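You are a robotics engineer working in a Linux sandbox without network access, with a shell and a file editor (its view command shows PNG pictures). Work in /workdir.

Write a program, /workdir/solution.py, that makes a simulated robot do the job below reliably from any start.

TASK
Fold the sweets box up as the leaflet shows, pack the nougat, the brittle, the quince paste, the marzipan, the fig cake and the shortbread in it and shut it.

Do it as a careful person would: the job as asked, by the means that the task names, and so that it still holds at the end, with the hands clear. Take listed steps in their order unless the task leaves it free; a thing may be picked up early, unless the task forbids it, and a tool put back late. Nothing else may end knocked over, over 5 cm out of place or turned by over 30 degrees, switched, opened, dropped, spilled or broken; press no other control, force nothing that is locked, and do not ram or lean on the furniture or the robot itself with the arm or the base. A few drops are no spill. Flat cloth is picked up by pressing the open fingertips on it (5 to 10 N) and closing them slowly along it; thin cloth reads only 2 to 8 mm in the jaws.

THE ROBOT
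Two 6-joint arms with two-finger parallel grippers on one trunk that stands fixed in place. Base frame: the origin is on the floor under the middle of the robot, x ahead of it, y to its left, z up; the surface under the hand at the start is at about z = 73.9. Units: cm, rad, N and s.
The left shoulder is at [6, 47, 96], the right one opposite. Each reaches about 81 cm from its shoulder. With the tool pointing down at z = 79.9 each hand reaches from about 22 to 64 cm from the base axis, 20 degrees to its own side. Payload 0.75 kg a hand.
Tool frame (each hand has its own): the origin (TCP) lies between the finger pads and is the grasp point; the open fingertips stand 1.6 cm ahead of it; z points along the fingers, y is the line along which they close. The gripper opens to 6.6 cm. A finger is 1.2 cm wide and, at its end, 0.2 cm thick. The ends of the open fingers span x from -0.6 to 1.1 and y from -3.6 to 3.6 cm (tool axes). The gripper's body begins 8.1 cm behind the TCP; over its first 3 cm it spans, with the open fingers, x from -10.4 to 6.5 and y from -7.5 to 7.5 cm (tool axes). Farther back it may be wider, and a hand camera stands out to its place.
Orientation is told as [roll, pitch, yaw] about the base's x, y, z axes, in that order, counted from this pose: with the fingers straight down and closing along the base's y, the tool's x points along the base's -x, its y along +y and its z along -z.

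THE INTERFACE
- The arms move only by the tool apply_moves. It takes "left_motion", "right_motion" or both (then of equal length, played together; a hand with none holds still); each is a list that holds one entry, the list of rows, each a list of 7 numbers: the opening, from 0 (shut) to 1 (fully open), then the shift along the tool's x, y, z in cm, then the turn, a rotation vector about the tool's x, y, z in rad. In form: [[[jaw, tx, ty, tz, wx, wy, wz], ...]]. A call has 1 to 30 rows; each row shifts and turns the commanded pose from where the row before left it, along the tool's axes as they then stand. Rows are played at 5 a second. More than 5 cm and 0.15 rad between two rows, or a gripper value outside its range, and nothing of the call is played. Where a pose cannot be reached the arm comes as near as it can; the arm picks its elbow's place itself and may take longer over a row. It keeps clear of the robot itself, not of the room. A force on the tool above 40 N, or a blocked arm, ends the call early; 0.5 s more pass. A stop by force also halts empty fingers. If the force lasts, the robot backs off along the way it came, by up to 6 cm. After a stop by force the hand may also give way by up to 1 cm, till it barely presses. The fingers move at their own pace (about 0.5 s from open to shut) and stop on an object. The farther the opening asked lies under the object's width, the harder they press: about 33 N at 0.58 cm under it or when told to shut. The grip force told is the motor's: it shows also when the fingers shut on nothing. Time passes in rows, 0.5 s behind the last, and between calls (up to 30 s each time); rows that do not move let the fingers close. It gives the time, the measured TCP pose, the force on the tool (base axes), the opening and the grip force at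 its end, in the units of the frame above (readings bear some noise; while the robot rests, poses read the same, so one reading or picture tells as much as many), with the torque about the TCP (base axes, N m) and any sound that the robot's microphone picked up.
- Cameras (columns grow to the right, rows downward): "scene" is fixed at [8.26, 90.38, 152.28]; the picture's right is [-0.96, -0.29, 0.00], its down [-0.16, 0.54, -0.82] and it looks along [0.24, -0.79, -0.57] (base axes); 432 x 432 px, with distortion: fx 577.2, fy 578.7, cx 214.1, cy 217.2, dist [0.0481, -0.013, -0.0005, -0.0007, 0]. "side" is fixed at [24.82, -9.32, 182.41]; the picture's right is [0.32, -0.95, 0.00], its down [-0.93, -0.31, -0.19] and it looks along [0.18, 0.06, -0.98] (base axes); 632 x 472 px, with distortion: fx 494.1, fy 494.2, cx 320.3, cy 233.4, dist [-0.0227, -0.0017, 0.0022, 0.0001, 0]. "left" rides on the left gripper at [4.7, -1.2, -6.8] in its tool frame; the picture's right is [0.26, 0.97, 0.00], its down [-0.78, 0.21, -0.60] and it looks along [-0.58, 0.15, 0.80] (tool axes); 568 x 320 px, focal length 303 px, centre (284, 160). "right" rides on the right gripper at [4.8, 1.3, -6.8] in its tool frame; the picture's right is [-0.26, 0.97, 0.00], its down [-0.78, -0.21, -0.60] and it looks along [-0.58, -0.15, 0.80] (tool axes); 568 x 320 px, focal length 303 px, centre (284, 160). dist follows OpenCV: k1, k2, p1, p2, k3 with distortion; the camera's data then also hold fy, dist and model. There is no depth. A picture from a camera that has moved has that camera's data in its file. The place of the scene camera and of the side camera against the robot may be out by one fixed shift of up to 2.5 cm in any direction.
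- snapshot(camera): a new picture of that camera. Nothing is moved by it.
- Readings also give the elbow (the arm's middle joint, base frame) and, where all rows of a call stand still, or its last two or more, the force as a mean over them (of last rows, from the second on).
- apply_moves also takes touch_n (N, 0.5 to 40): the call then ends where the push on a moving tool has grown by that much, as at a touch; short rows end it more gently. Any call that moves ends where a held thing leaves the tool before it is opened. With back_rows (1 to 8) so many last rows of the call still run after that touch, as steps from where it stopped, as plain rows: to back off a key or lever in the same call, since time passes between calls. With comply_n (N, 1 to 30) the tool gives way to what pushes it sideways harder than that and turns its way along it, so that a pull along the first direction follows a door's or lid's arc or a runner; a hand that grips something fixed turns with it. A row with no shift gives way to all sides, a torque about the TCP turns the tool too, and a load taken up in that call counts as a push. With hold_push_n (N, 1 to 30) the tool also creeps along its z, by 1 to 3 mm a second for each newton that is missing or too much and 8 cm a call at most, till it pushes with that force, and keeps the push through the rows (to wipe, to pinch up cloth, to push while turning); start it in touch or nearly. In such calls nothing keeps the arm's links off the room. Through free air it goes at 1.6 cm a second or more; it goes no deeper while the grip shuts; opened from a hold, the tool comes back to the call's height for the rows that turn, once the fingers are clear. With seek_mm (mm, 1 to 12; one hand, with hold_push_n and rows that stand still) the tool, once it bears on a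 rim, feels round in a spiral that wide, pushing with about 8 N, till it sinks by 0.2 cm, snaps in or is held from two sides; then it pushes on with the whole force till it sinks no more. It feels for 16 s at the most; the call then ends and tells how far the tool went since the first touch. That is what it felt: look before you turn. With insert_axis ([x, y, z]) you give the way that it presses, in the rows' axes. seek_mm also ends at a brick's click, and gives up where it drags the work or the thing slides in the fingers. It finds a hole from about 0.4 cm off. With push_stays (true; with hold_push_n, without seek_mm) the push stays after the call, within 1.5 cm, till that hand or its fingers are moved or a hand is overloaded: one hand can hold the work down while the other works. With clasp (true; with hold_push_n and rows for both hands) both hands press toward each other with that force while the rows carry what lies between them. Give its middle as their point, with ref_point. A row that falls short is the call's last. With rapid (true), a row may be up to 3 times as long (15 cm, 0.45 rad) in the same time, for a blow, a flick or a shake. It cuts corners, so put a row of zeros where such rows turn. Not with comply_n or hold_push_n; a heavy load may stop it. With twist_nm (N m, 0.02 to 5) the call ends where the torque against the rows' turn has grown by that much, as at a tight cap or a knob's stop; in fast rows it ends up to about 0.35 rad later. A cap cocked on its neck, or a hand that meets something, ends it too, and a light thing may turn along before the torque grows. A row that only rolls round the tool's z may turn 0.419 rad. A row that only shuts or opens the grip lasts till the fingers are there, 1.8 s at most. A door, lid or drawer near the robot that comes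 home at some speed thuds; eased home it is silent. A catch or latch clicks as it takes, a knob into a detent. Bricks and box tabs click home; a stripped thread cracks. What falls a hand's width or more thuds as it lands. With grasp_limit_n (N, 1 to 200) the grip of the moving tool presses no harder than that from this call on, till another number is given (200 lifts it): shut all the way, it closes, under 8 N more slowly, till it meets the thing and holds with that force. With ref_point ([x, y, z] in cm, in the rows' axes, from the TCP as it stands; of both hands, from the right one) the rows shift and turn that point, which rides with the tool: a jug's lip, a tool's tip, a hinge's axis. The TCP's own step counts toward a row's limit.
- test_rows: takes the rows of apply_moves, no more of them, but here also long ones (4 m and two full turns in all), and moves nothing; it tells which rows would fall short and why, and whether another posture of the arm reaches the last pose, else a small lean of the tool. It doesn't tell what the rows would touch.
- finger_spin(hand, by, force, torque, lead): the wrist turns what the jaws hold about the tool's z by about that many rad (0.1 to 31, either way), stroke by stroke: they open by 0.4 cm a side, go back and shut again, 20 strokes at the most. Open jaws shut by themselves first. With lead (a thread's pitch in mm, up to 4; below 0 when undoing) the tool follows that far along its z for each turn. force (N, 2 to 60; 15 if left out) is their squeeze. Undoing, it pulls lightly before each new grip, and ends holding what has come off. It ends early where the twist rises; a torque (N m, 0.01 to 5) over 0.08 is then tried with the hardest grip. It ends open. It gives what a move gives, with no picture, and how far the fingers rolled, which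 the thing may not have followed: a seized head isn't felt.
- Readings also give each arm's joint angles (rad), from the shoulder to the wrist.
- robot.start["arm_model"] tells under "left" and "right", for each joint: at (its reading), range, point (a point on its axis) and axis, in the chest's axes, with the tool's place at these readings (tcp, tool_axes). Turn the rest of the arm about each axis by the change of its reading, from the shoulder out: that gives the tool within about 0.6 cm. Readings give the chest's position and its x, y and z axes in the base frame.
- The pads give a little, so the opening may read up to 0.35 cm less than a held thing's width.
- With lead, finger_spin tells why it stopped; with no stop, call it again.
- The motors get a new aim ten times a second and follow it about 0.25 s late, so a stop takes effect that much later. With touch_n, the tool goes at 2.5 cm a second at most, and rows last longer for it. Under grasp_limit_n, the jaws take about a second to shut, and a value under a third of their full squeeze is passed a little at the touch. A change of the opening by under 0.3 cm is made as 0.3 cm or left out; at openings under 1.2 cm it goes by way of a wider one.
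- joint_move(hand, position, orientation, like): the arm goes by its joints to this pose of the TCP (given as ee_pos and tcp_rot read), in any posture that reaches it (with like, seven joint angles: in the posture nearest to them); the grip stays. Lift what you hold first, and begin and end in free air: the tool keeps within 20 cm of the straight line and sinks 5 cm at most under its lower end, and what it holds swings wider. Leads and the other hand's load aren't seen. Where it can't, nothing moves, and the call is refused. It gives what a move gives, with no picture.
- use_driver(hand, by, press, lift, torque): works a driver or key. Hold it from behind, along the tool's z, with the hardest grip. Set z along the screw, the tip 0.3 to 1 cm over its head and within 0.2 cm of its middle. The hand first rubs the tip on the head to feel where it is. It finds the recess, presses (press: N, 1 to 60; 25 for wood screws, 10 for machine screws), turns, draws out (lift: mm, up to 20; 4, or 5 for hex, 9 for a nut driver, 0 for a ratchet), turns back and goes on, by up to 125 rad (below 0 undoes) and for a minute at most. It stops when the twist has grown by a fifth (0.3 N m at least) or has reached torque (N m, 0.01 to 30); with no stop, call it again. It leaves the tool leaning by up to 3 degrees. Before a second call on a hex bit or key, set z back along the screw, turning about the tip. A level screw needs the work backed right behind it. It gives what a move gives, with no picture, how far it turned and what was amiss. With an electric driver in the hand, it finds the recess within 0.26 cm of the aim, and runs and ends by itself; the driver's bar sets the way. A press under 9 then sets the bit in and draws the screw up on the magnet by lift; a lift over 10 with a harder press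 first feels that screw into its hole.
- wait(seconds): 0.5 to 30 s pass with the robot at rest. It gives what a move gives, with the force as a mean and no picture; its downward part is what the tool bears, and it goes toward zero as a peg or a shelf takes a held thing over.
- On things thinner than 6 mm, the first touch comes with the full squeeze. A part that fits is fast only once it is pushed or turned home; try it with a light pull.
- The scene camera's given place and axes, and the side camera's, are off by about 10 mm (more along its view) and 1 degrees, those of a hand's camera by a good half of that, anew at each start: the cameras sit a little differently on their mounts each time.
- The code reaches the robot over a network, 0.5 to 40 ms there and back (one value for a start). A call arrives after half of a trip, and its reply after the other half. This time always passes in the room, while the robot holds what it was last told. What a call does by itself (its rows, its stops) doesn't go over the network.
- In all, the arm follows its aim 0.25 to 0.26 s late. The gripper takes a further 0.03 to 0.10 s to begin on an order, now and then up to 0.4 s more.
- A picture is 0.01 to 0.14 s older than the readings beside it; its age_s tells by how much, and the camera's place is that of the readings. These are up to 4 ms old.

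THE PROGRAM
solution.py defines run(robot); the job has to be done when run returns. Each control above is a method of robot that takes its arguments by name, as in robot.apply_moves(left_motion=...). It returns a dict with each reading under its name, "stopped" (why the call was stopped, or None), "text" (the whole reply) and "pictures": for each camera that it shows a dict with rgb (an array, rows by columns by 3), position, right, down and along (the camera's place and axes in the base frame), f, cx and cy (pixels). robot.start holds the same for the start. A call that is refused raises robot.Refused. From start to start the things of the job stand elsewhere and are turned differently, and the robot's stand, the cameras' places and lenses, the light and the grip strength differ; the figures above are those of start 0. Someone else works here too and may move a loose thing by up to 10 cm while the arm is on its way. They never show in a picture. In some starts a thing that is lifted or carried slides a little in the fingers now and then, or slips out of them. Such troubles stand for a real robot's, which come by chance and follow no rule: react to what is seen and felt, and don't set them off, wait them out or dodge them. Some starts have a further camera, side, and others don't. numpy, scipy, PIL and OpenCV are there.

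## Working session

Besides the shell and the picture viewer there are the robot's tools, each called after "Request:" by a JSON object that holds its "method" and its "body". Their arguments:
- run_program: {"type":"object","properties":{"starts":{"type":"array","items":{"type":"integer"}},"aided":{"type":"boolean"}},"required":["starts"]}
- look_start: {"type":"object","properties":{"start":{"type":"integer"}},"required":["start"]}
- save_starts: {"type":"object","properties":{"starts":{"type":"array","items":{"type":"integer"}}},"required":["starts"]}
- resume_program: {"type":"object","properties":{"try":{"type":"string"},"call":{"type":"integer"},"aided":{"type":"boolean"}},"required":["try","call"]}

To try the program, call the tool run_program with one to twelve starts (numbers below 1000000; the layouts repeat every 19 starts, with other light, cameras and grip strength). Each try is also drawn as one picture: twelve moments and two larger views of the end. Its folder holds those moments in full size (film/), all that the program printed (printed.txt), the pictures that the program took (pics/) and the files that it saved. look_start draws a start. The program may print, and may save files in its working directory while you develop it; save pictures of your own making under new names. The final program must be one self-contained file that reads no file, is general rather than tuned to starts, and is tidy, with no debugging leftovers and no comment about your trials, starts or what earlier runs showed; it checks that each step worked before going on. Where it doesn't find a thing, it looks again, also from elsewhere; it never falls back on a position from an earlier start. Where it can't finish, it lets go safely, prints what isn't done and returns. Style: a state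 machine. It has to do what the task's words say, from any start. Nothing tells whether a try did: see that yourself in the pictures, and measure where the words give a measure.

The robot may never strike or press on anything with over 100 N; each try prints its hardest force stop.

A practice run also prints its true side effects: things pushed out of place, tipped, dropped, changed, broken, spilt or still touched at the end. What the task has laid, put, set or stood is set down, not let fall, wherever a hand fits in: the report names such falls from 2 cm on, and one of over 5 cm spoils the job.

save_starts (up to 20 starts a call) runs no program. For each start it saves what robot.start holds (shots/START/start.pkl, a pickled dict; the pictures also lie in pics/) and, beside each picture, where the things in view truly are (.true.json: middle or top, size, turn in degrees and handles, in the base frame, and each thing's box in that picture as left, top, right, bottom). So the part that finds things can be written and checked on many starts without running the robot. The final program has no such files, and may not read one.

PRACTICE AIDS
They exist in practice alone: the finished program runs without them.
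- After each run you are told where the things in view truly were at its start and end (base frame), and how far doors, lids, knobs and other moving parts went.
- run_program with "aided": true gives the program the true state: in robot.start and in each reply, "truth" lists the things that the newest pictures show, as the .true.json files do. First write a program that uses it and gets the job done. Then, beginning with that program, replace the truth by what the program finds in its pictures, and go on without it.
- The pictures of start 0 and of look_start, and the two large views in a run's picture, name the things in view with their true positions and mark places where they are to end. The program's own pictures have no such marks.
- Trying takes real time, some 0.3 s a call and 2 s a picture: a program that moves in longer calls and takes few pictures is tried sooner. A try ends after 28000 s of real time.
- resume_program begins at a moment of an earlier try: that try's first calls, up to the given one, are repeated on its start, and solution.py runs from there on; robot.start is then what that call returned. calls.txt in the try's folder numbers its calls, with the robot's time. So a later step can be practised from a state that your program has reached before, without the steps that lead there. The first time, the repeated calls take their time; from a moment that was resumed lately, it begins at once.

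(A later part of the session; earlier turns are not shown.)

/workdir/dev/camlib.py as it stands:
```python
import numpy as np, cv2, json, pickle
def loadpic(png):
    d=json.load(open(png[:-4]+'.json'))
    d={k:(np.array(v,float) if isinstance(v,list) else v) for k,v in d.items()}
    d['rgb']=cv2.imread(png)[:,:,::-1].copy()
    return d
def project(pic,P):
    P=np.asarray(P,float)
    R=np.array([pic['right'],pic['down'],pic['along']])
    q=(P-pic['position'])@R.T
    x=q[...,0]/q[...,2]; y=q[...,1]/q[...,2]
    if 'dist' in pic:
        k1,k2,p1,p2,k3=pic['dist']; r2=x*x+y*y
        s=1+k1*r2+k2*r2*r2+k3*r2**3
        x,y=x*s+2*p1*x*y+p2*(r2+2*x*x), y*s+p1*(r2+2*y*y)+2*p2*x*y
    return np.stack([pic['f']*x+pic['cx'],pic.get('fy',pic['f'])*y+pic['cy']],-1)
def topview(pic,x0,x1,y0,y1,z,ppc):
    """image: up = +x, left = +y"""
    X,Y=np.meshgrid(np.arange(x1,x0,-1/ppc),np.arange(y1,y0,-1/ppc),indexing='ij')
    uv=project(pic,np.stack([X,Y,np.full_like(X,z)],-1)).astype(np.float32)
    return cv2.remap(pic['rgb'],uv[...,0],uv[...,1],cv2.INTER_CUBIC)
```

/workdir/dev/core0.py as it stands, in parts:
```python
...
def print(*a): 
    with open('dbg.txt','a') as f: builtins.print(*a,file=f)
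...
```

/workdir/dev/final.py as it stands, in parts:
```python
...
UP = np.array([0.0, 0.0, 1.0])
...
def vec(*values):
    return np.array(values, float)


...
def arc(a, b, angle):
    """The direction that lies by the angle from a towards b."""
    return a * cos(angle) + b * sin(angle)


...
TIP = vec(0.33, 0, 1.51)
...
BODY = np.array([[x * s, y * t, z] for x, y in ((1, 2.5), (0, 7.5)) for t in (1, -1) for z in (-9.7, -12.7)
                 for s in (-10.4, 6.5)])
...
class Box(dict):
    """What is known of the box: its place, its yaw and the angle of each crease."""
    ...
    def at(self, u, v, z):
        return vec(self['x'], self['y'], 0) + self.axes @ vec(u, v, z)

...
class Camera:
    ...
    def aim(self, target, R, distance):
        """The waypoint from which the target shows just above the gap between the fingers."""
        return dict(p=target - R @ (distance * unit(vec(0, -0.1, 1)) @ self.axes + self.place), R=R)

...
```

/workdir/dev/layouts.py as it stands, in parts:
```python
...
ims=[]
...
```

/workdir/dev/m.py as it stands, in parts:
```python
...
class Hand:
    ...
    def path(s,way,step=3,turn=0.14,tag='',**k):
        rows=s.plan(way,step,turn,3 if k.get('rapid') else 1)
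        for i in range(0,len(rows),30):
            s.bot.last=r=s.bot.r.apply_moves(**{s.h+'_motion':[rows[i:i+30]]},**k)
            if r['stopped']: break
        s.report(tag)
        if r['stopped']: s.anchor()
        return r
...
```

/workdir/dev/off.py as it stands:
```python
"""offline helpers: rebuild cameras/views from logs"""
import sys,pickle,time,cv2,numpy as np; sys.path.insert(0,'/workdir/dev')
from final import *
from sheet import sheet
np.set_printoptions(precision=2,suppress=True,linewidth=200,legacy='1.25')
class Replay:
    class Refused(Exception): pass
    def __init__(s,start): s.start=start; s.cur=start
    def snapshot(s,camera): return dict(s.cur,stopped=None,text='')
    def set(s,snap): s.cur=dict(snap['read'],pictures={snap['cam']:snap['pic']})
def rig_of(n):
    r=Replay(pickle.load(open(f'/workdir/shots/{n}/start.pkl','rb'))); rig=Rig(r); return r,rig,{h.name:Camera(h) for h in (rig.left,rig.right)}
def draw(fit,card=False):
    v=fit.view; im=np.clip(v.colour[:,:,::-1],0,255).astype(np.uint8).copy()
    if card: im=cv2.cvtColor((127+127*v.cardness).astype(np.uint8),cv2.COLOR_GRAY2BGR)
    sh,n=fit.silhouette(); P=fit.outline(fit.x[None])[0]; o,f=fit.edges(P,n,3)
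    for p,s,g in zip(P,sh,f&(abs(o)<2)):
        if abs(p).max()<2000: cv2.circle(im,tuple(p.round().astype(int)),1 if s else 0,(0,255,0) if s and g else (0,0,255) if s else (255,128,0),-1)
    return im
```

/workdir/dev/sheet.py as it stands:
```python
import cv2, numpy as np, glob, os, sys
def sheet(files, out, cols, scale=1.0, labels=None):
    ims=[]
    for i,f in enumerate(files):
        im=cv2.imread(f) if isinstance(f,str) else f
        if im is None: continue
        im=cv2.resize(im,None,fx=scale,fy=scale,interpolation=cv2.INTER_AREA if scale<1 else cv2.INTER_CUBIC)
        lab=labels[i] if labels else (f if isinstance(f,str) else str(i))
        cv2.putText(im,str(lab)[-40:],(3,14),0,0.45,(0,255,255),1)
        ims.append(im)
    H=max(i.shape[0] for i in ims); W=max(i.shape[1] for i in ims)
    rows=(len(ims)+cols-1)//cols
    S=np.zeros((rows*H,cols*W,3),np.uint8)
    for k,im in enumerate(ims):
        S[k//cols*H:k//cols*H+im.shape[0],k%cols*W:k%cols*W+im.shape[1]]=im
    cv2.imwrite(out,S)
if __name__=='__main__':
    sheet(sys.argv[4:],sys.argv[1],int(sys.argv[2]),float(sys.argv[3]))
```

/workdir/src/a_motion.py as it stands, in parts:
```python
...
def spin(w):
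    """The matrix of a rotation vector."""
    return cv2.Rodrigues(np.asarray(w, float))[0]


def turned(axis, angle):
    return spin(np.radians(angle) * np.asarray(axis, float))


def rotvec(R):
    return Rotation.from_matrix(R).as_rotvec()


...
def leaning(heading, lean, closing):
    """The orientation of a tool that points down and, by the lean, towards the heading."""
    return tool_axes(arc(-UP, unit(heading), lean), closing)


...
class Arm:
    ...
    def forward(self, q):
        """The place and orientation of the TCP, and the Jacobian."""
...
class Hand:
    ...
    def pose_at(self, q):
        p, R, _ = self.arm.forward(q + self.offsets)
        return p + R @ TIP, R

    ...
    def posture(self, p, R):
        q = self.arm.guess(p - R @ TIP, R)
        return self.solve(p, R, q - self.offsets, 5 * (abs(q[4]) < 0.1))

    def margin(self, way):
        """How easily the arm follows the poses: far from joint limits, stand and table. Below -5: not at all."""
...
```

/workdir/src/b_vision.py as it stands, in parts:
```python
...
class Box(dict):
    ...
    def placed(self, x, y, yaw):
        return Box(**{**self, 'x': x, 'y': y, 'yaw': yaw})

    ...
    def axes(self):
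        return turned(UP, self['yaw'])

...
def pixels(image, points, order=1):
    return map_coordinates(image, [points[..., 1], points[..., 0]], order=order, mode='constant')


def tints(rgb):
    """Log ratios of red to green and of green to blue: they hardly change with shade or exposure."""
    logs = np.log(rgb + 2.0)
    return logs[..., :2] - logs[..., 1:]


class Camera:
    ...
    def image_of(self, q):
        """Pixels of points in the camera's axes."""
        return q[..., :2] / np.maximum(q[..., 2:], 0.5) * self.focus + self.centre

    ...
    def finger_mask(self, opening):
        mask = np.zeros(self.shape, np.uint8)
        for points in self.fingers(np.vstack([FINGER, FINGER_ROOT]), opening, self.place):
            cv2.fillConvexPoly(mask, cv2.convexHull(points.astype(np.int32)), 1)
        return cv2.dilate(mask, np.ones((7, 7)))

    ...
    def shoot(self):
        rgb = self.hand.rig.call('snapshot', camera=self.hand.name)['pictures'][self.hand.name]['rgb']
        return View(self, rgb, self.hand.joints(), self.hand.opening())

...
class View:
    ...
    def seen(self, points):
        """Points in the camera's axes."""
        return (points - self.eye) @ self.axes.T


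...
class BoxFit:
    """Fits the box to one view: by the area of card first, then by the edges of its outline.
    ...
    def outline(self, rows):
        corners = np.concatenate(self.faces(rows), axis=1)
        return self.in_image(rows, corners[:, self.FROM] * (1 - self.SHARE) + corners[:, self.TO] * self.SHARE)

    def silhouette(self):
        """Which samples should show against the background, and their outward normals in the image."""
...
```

View /workdir/view/a.png

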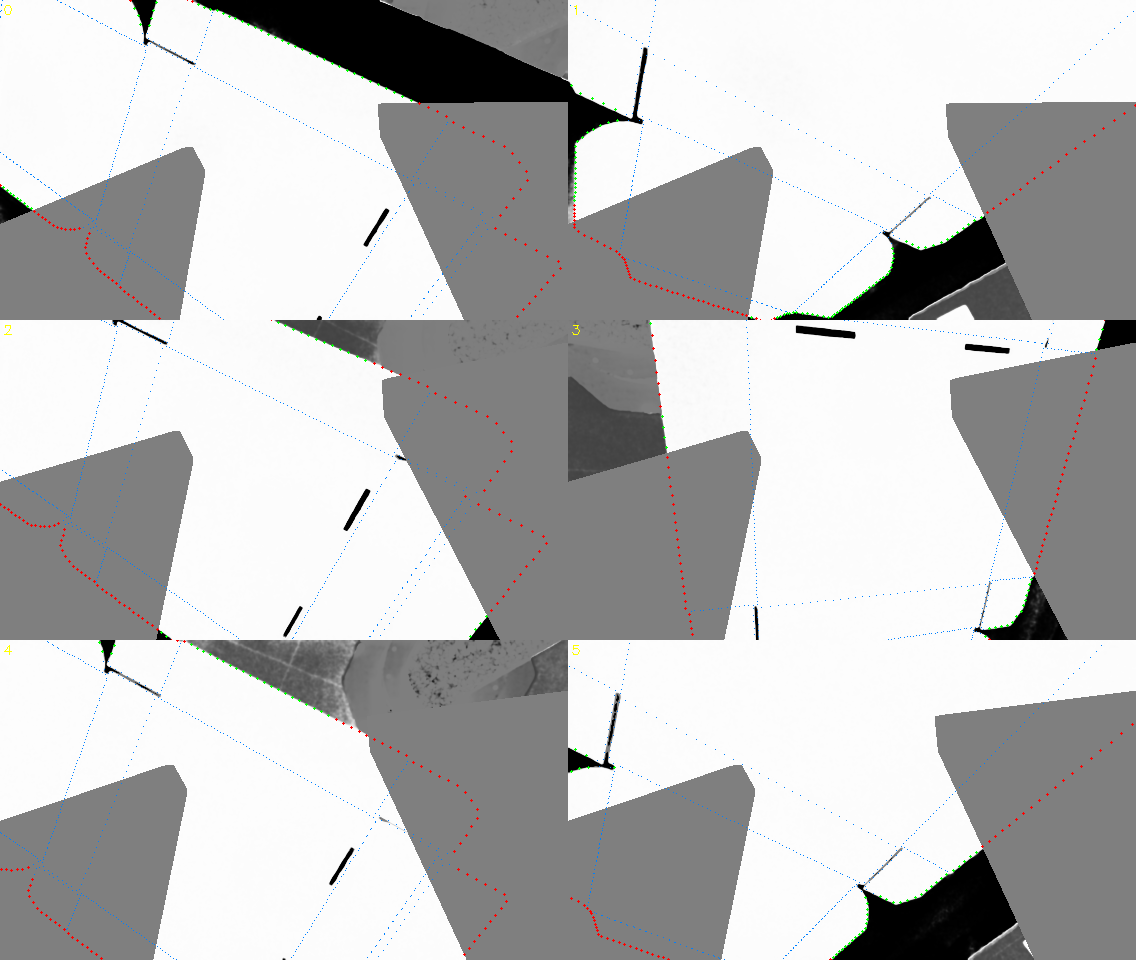

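```bash
cd /workdir; cat > /tmp/t2.py <<'E'
import sys; sys.path.insert(0,'/workdir/dev')
from off import *
import itertools
r,rig,C=rig_of(17); X=vec(1,0,0); Y=vec(0,1,0)
def Rof(look,head,lean): return leaning(arc(X,Y,head),lean,arc(X,Y,look+90))
class FV(View):
    def __init__(s,cam,q):
        s.camera=cam; p,R=cam.hand.pose_at(q); s.eye,s.axes=p+R@cam.place,cam.axes@R.T; s.cardness=np.zeros((320,568),np.float32)
FREE={h:1.0-c.finger_mask(6.6) for h,c in C.items()}
def campose(cam,q,x,box):
    h=cam.hand; p,R=h.pose_at(q+x[3:9]); t=spin(x[9:]); b=box.placed(*(box.pose+x[:3])); M=cam.axes@t.T@R.T
    return M@(b.at(0,0,0)-p-R@t@cam.place),M@b.axes
def info(cam,w,box):
    h=cam.hand; q,e=h.posture(w['p'],w['R']); v=FV(cam,q); f=BoxFit(v,box,{},(1.5,.06)); sh,n=f.silhouette(); P=f.outline(np.vstack([f.x,f.x+np.diag(f.spread*1e-3)]))
    u=sh&(pixels(FREE[h.name],P[0])>.9)
    if u.sum()<70: return None
    J=((P[1:,u]-P[0,u])*n[u]).sum(2).T/1e-3; cov=np.linalg.inv(J.T@J*.3/.8+np.eye(6))*np.outer(f.spread,f.spread)+np.diag(np.repeat([.05,.002],3)**2)
    o,A=campose(cam,q,np.zeros(12),box); G=[]
    for e in np.eye(12)*1e-4:
        o2,A2=campose(cam,q,e,box); t=A2@A.T; G.append(np.r_[o2-t@o,rotvec(t)]/1e-4)
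    G=np.array(G).T; return G.T@np.linalg.inv(cov)@G
def ok(h,w):
    body=w['p']+BODY@w['R'].T
    return w['p'][2]>10 and h.margin([w])>.12 and (body[:,0]<55+.35*body[:,2]).all()
def pick(cam,box,c):
    for d in (c[4],c[4]+6,c[4]+12,c[4]+18):
        w=cam.aim(box.at(0,c[3],0),Rof(*c[:3]),d)
        if ok(cam.hand,w): return w
W={'right':[((29,-41,1),(0,90,12)),((52,-37,1),(0,90,12)),((31,-15,3),(0,0,0)),((42,-12,3),(90,0,0)),((40,-3,5),(0,90,58)),((35,-40,8),(0,90,50)),((36,-24,4),(0,100,60))],
   'left':[((32,-6,0),(180,-80,42)),((31,-3,3),(0,0,0)),((30,-6,5),(0,-65,56)),((35,-18,1),(-75,-75,39)),((55,20,1),(0,0,25)),((35,10,1),(0,0,15))]}
boxes=[Box(x=42,y=-19),Box(x=36,y=-14,yaw=20),Box(x=48,y=-23,yaw=-20)]
for name,cam in C.items():
    h=cam.hand; G=[]
    for p,o in W[name]:
        q=h.posture(vec(*p),Rof(*o))[0]; J=h.arm.forward(q)[2][:3]; G.append(np.c_[-np.eye(3)[:,:2],-np.radians(1)*np.cross(UP,vec(*p)-vec(42,-19,0)),J,np.zeros((3,3))])
    cands={}
    for c in itertools.product(range(-135,181,45) ,range(0,360,60),(0,20,38),(8,-10,-22) if name=='right' else (14,4),(28,)):
        if c[2]==0 and c[1]: continue
        I=[]
        for b in boxes:
            w=pick(cam,b,c); i=info(cam,w,b) if w else None
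            if i is None: break
            I.append(i)
        else: cands[c]=np.array(I)
    print(name,len(cands))
    H=np.array([np.diag(1/np.r_[.4,.4,1,np.radians([1.2,1.2,1.5,2.5,2.5,2.5,.5,.5,.5])]**2)]*3); G=np.array(G)
    cost=lambda H:np.sqrt(np.einsum('wij,bjk,wik->',G,np.linalg.inv(H),G)/len(G)/3)
    S=[]
    for k in range(7):
        S.append(min(cands,key=lambda c:cost(H+sum(cands[s] for s in S)+cands[c])))
        for _ in range(2):
            for i in range(len(S)): rest=sum(cands[s] for s in S[:i]+S[i+1:]); S[i]=min(cands,key=lambda c:cost(H+rest+cands[c]))
        print(k+1,round(cost(H+sum(cands[s] for s in S)),3),S if k>3 else '')
    for c in S: w=pick(cam,boxes[0],c); print(c,w['p'],np.degrees(h.posture(w['p'],w['R'])[0]).round())
E
time python3 /tmp/t2.py; grep -n joint_move runs/066_start17/calls.txt | head -3; sed -n 1,12p runs/066_start17/calls.txt | cut -c1-150
```

```text
left 25
1 0.761 
2 0.219 
3 0.121 
4 0.096 
5 0.087 [(-135, 0, 38, 14, 28), (-45, 240, 38, 4, 28), (-135, 300, 38, 14, 28), (0, 300, 38, 4, 28), (-90, 0, 38, 4, 28)]
6 0.078 [(-135, 0, 38, 14, 28), (-45, 240, 38, 4, 28), (-135, 300, 38, 14, 28), (0, 300, 38, 4, 28), (-90, 0, 38, 4, 28), (-45, 240, 38, 14, 28)]
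7 0.071 [(-135, 0, 38, 14, 28), (-45, 240, 38, 4, 28), (-135, 300, 38, 14, 28), (0, 300, 38, 4, 28), (-90, 0, 38, 4, 28), (-45, 240, 38, 14, 28), (-45, 300, 38, 4, 28)]
(-135, 0, 38, 14, 28) [36.96  2.87 16.06] [ 68.  30.  84. -42.  58. -53.]
(-45, 240, 38, 4, 28) [38.61 -1.22 12.  ] [ 43.  46.  63.  41.  67. -21.]
(-135, 300, 38, 14, 28) [42.07 16.41 12.07] [  34.   14.  119.   55.   20. -146.]
(0, 300, 38, 4, 28) [27.79 -8.73 10.2 ] [ 71.  34.  89. -19.  21.  80.]
(-90, 0, 38, 4, 28) [30.31 -5.48 10.87] [ 78.  47.  64. -41.  67.   4.]
(-45, 240, 38, 14, 28) [38.61  8.78 12.  ] [ 34.  34.  86.  43.  65. -35.]
(-45, 300, 38, 4, 28) [22.11  5.04 11.74] [ 73.  11. 125. -49.  10.  71.]
right 131
1 0.692 
2 0.207 
3 0.107 
4 0.084 
5 0.072 [(135, 300, 38, 8, 28), (-45, 60, 38, -10, 28), (135, 60, 38, -22, 28), (0, 60, 38, -22, 28), (-45, 0, 38, 8, 28)]
6 0.064 [(-90, 0, 20, 8, 28), (0, 120, 38, -22, 28), (135, 60, 38, -22, 28), (0, 60, 38, -22, 28), (-45, 0, 38, 8, 28), (90, 0, 38, -10, 28)]
7 0.059 [(-90, 0, 20, 8, 28), (0, 120, 38, -22, 28), (135, 60, 38, -22, 28), (0, 60, 38, -22, 28), (-45, 0, 38, 8, 28), (90, 0, 38, -10, 28), (-90, 0, 20, 8, 28)]
(-90, 0, 20, 8, 28) [38.96 -1.57 15.5 ] [ 60.  37.  67. -19.  68. 156.]
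(0, 120, 38, -22, 28) [ 38.5  -47.25  16.95] [-17.  18. 102.  25.  90. -17.]
(135, 60, 38, -22, 28) [ 42.1  -62.24  12.01] [-42.  21. 109.  41.  66. 164.]
(0, 60, 38, -22, 28) [ 27.94 -47.25  10.08] [-37.  -5. 152.  52.  51. -83.]
(-45, 0, 38, 8, 28) [23.12 -0.77 11.59] [ 85.  31.  90. -44.  62. 146.]
(90, 0, 38, -10, 28) [ 30.46 -38.43  10.79] [ 38. -16. 162. -84.  23.  25.]
(-90, 0, 20, 8, 28) [38.96 -1.57 15.5 ] [ 60.  37.  67. -19.  68. 156.]
3:3 2.1 s joint_move
5:5 4.8 s joint_move
16:16 17.8 s joint_move
1 0.1 s snapshot
2 0.1 s snapshot
3 2.1 s joint_move
4 3.2 s apply_moves
5 4.8 s joint_move
6 6.0 s apply_moves
7 6.7 s apply_moves
8 7.5 s apply_moves
9 8.2 s apply_moves
10 9.0 s apply_moves
11 13.8 s apply_moves
12 15.1 s apply_moves
real	0m20.025s
user	0m19.387s
sys	0m0.819s
```

```bash
cd /workdir; cat > /tmp/t3.py <<'E'
import sys,json,glob; sys.path.insert(0,'/workdir/dev')
from off import *
D={}; crops=[]
for n in range(19):
    r,rig,C=rig_of(n); cam=C['left']; v=cam.shoot(); f=glob.glob(f'/workdir/shots/{n}/pics/*left*.true.json')[0]; T=json.load(open(f))
    if n==0: print(str(T)[:300])
    T=T if isinstance(T,list) else T.get('things',T)
    t=tints(v.colour)-cam.grey
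    for o in T:
        if o['name'] in('nougat','brittle','quince paste','marzipan','fig cake','shortbread'):
            k=[k for k in o if 'box' in k][0]; x0,y0,x1,y1=map(int,o[k]); sl=np.s_[max(y0,0):y1+1,max(x0,0):x1+1]
            if v.free[sl].size==0 or v.free[sl].min()<1 or y0<1 or x0<1 or x1>566: continue
            wood=np.median(t[max(0,y0-6):y1+7,max(0,x0-6):x1+7][[0,-1]].reshape(-1,2),0); a=t[sl].reshape(-1,2); g=v.colour[sl].reshape(-1,3)
            d=np.minimum(norm(a-wood,axis=1),norm(a,axis=1)); s=d>np.percentile(d,82)
            D.setdefault(o['name'],[]).append(np.r_[np.median(a[s],0),np.median(g[s].max(1)),wood,np.percentile(g[:,1],90)])
            crops.append(cv2.resize(np.clip(v.colour[max(0,y0-6):y1+7,max(0,x0-6):x1+7,::-1],0,255).astype(np.uint8),(110,100)))
for k,a in D.items(): a=np.array(a); print(k,len(a),'min',a.min(0),'med',np.median(a,0),'max',a.max(0))
sheet(crops,'/workdir/view/a.png',10,1,['']*len(crops))
# leaflet clearance
for n in range(19):
    T={}
    for f in glob.glob(f'/workdir/shots/{n}/pics/*.true.json'):
        J=json.load(open(f)); T.update({o['name']:o for o in (J if isinstance(J,list) else J.get('things',J))})
    l=[o for k,o in T.items() if 'leaflet' in k]
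    if n<3: print(l)
E
python3 /tmp/t3.py
```

```text
{'time_s': 0.0, 'things': [{'name': 'sweets box', 'centre': [49.6, -19.9, 74.0], 'size': [20.3, 20.3, 0.3], 'yaw': 180.0, 'tilt': 0, 'foot_top_z': [73.9, 74.2], 'box': [0, 0, 38, 96]}, {'name': 'nougat', 'centre': [29.1, 2.4, 74.8], 'size': [9.0, 3.8, 1.8], 'yaw': -20.0, 'tilt': 0, 'foot_top_z': [73Traceback (most recent call last):
  File "/tmp/t3.py", line 11, in <module>
    k=[k for k in o if 'box' in k][0]; x0,y0,x1,y1=map(int,o[k]); sl=np.s_[max(y0,0):y1+1,max(x0,0):x1+1]
      ~~~~~~~~~~~~~~~~~~~~~~~~~~~~^^^
IndexError: list index out of range
```

View /workdir/view/a.png

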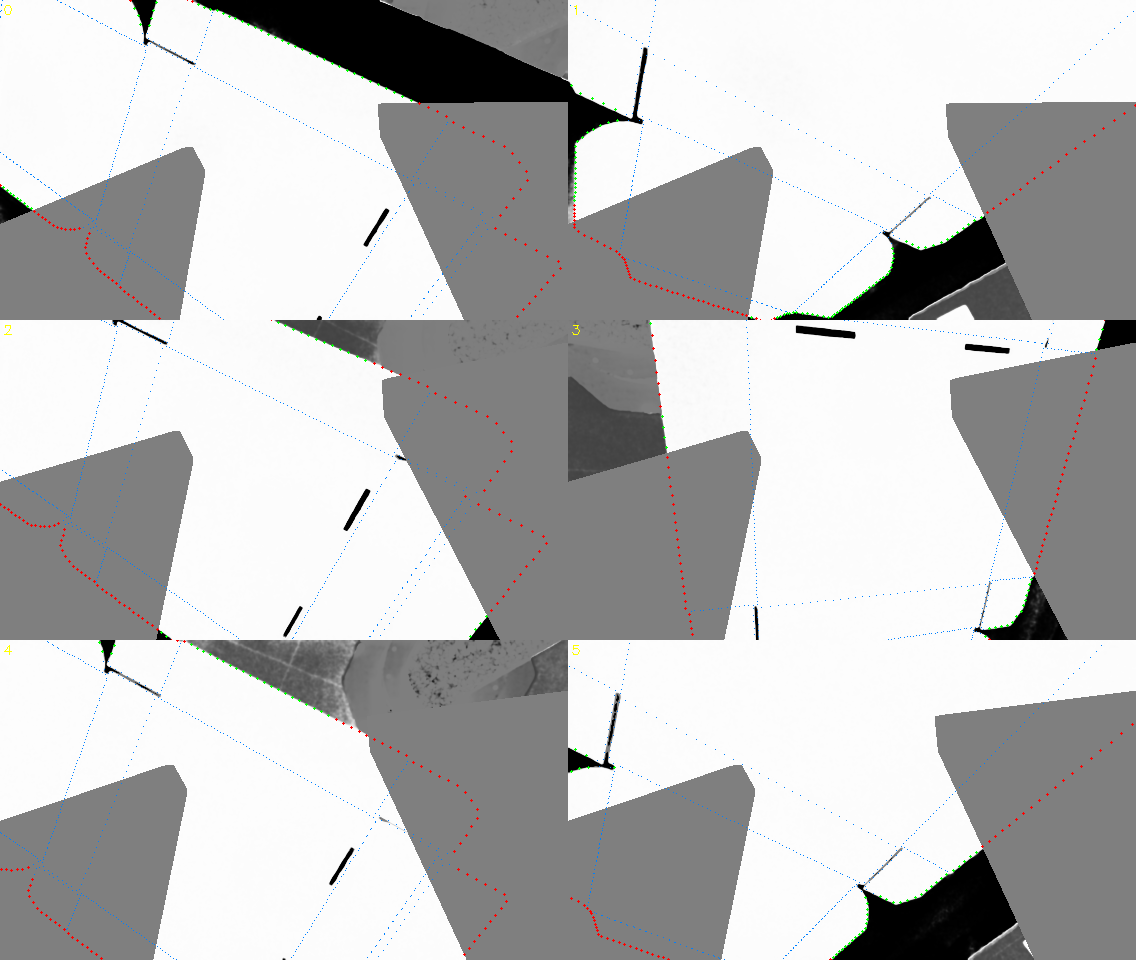

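```bash
cd /workdir; sed -i "s/            k=\[k for k in o if 'box' in k\]\[0\]; /            if 'box' not in o: continue\n            k='box'; /" /tmp/t3.py; python3 /tmp/t3.py | tail -n +2
```

```text
shortbread 12 min [ -0.33  -0.37  79.38   0.14   0.11 168.85] med [ -0.3   -0.34 104.49   0.27   0.24 205.96] max [ -0.25  -0.33 117.92   0.29   0.26 227.36]
brittle 3 min [  0.73   0.11 114.02   0.3    0.26 189.71] med [  0.74   0.12 126.16   0.31   0.28 191.62] max [  0.75   0.12 126.27   0.32   0.3  205.26]
quince paste 7 min [  0.6    0.47 148.65   0.29   0.23 193.92] med [  0.63   0.53 175.     0.31   0.27 226.24] max [  0.66   0.58 198.87   0.32   0.29 242.58]
marzipan 14 min [ -0.23   0.38  68.68   0.25   0.22 130.63] med [ -0.21   0.41 113.02   0.29   0.26 219.5 ] max [ -0.18   0.43 124.43   0.31   0.31 248.61]
fig cake 4 min [  0.32  -0.3   60.4    0.24   0.2  181.6 ] med [  0.33  -0.26  73.21   0.26   0.22 211.49] max [  0.37  -0.22  80.02   0.28   0.26 216.04]
[]
[]
[]
```

View /workdir/view/a.png

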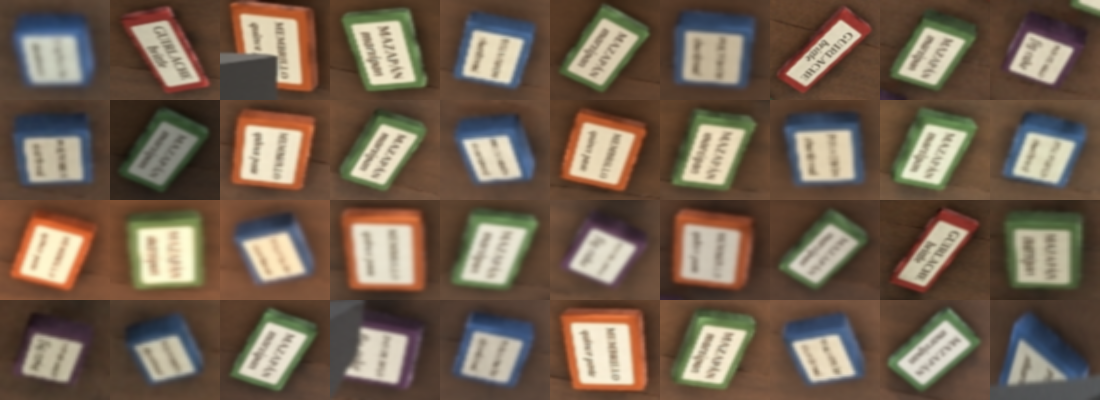

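```bash
cd /workdir; cat > /tmp/t4.py <<'E'
import sys,json,glob; sys.path.insert(0,'/workdir/dev')
from off import *
r,rig,C=rig_of(17); cam=C['left']; cam.hand.offsets=np.radians([-1.11,1.33,-1.95,-.05,3.81,0]); cam.place=vec(5.24,-.89,-7.91)-TIP
L=pickle.load(open('runs/090_start17/log.pkl','rb'))['snaps']; ims=[]
for k,n in ((14,'nougat'),(17,'brittle'),(20,'quince paste'),(23,'marzipan'),(26,'fig cake'),(29,'shortbread')):
    s=L[k]; r.set(s); v=cam.shoot(); t=s['truth'][n]; c=vec(*t['centre'][:2],t['foot_top_z'][1]-73.9); B=turned(UP,t['yaw']); g=np.arange(-5.5,5.5,.025)
    x,y=np.meshgrid(g,g[60:-60]); P=c+np.dstack([x,y,0*x])@B.T; im=cv2.remap(v.colour,cam.image_of(v.seen(P)).astype(np.float32),None,cv2.INTER_LINEAR)
    T=tints(im)-cam.grey; l,w,_=t['size']; ring=(abs(abs(y)-w/2+.2)<.1)&(abs(x)<l/2-.5)&(im.sum(2)>0)
    print(n,t['size'],np.median(T[ring],0),np.median(T[(abs(x)<1)&(abs(y)<.8)],0))
    im=np.clip(im[:,:,::-1],0,255).astype(np.uint8).copy(); im[::40,::4]=(0,255,255); im[::4,20::40]=(0,255,255); ims.append(im)
sheet(ims,'view/a.png',3,1)
E
python3 /tmp/t4.py; python3 -c "
import json,glob
for n in (0,17):
  T={}
  for f in glob.glob(f'/workdir/shots/{n}/pics/*.true.json'): T.update({o['name']:o for o in json.load(open(f))['things']})
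  print([k for k in T if 'sweets box' not in k])"; sed -n 1,18p dev/layouts.py | cut -c1-200
```

```text
nougat [9.0, 3.8, 1.8] [0.05 0.16] [0.01 0.05]
brittle [8.5, 3.0, 1.8] [0.06 0.17] [0.01 0.05]
quince paste [6.0, 4.2, 1.9] [0.03 0.11] [0.01 0.05]
marzipan [6.2, 3.6, 1.9] [-0.24  0.43] [0.04 0.11]
fig cake [5.2, 4.4, 1.9] [ 0.36 -0.27] [0.03 0.11]
shortbread [5.0, 4.0, 1.9] [-0.2 -0.2] [0.06 0.16]
['nougat', 'brittle', 'quince paste', 'marzipan', 'fig cake', 'shortbread']
['nougat', 'brittle', 'quince paste', 'marzipan', 'fig cake', 'shortbread']
import sys; sys.path.insert(0,'/workdir/dev')
from camlib import *; from sheet import sheet
import glob,os
ims=[]
for s in range(19):
    T={}
    for f in glob.glob(f'shots/{s}/pics/*.true.json'):
        for t in json.load(open(f))['things']: T[t['name']]=t
    b=T['sweets box']; f=f'shots/{s}/pics/000_side.png'
    sw=[t for n,t in T.items() if not n.startswith('sweets')]
    low=sorted((round(t['centre'][1]-abs(np.sin(np.radians(t['yaw'])))*t['size'][0]/2-abs(np.cos(np.radians(t['yaw'])))*t['size'][1]/2),round(t['centre'][0])) for t in sw)
    print(s,b['centre'][:2],(b['yaw']%360)-180,os.path.exists(f),'lowest sweets (y,x)',low[:3],'max x',max(t['centre'][0] for t in sw))
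    if not os.path.exists(f): f=f'shots/{s}/pics/000_scene.png'
    im=topview(loadpic(f),10,90,-80,45,73.9,3)[:,:,::-1].copy()
    for x in range(20,90,20): cv2.line(im,(0,(90-x)*3),(375,(90-x)*3),(0,255,255),1)
    for y in range(-60,45,20): cv2.line(im,((45-y)*3,0),((45-y)*3,240),(0,255,255) if y else (0,0,255),1)
    ims.append(im)
sheet(ims,'view/a.png',4,1.0,[str(i) for i in range(19)])
```

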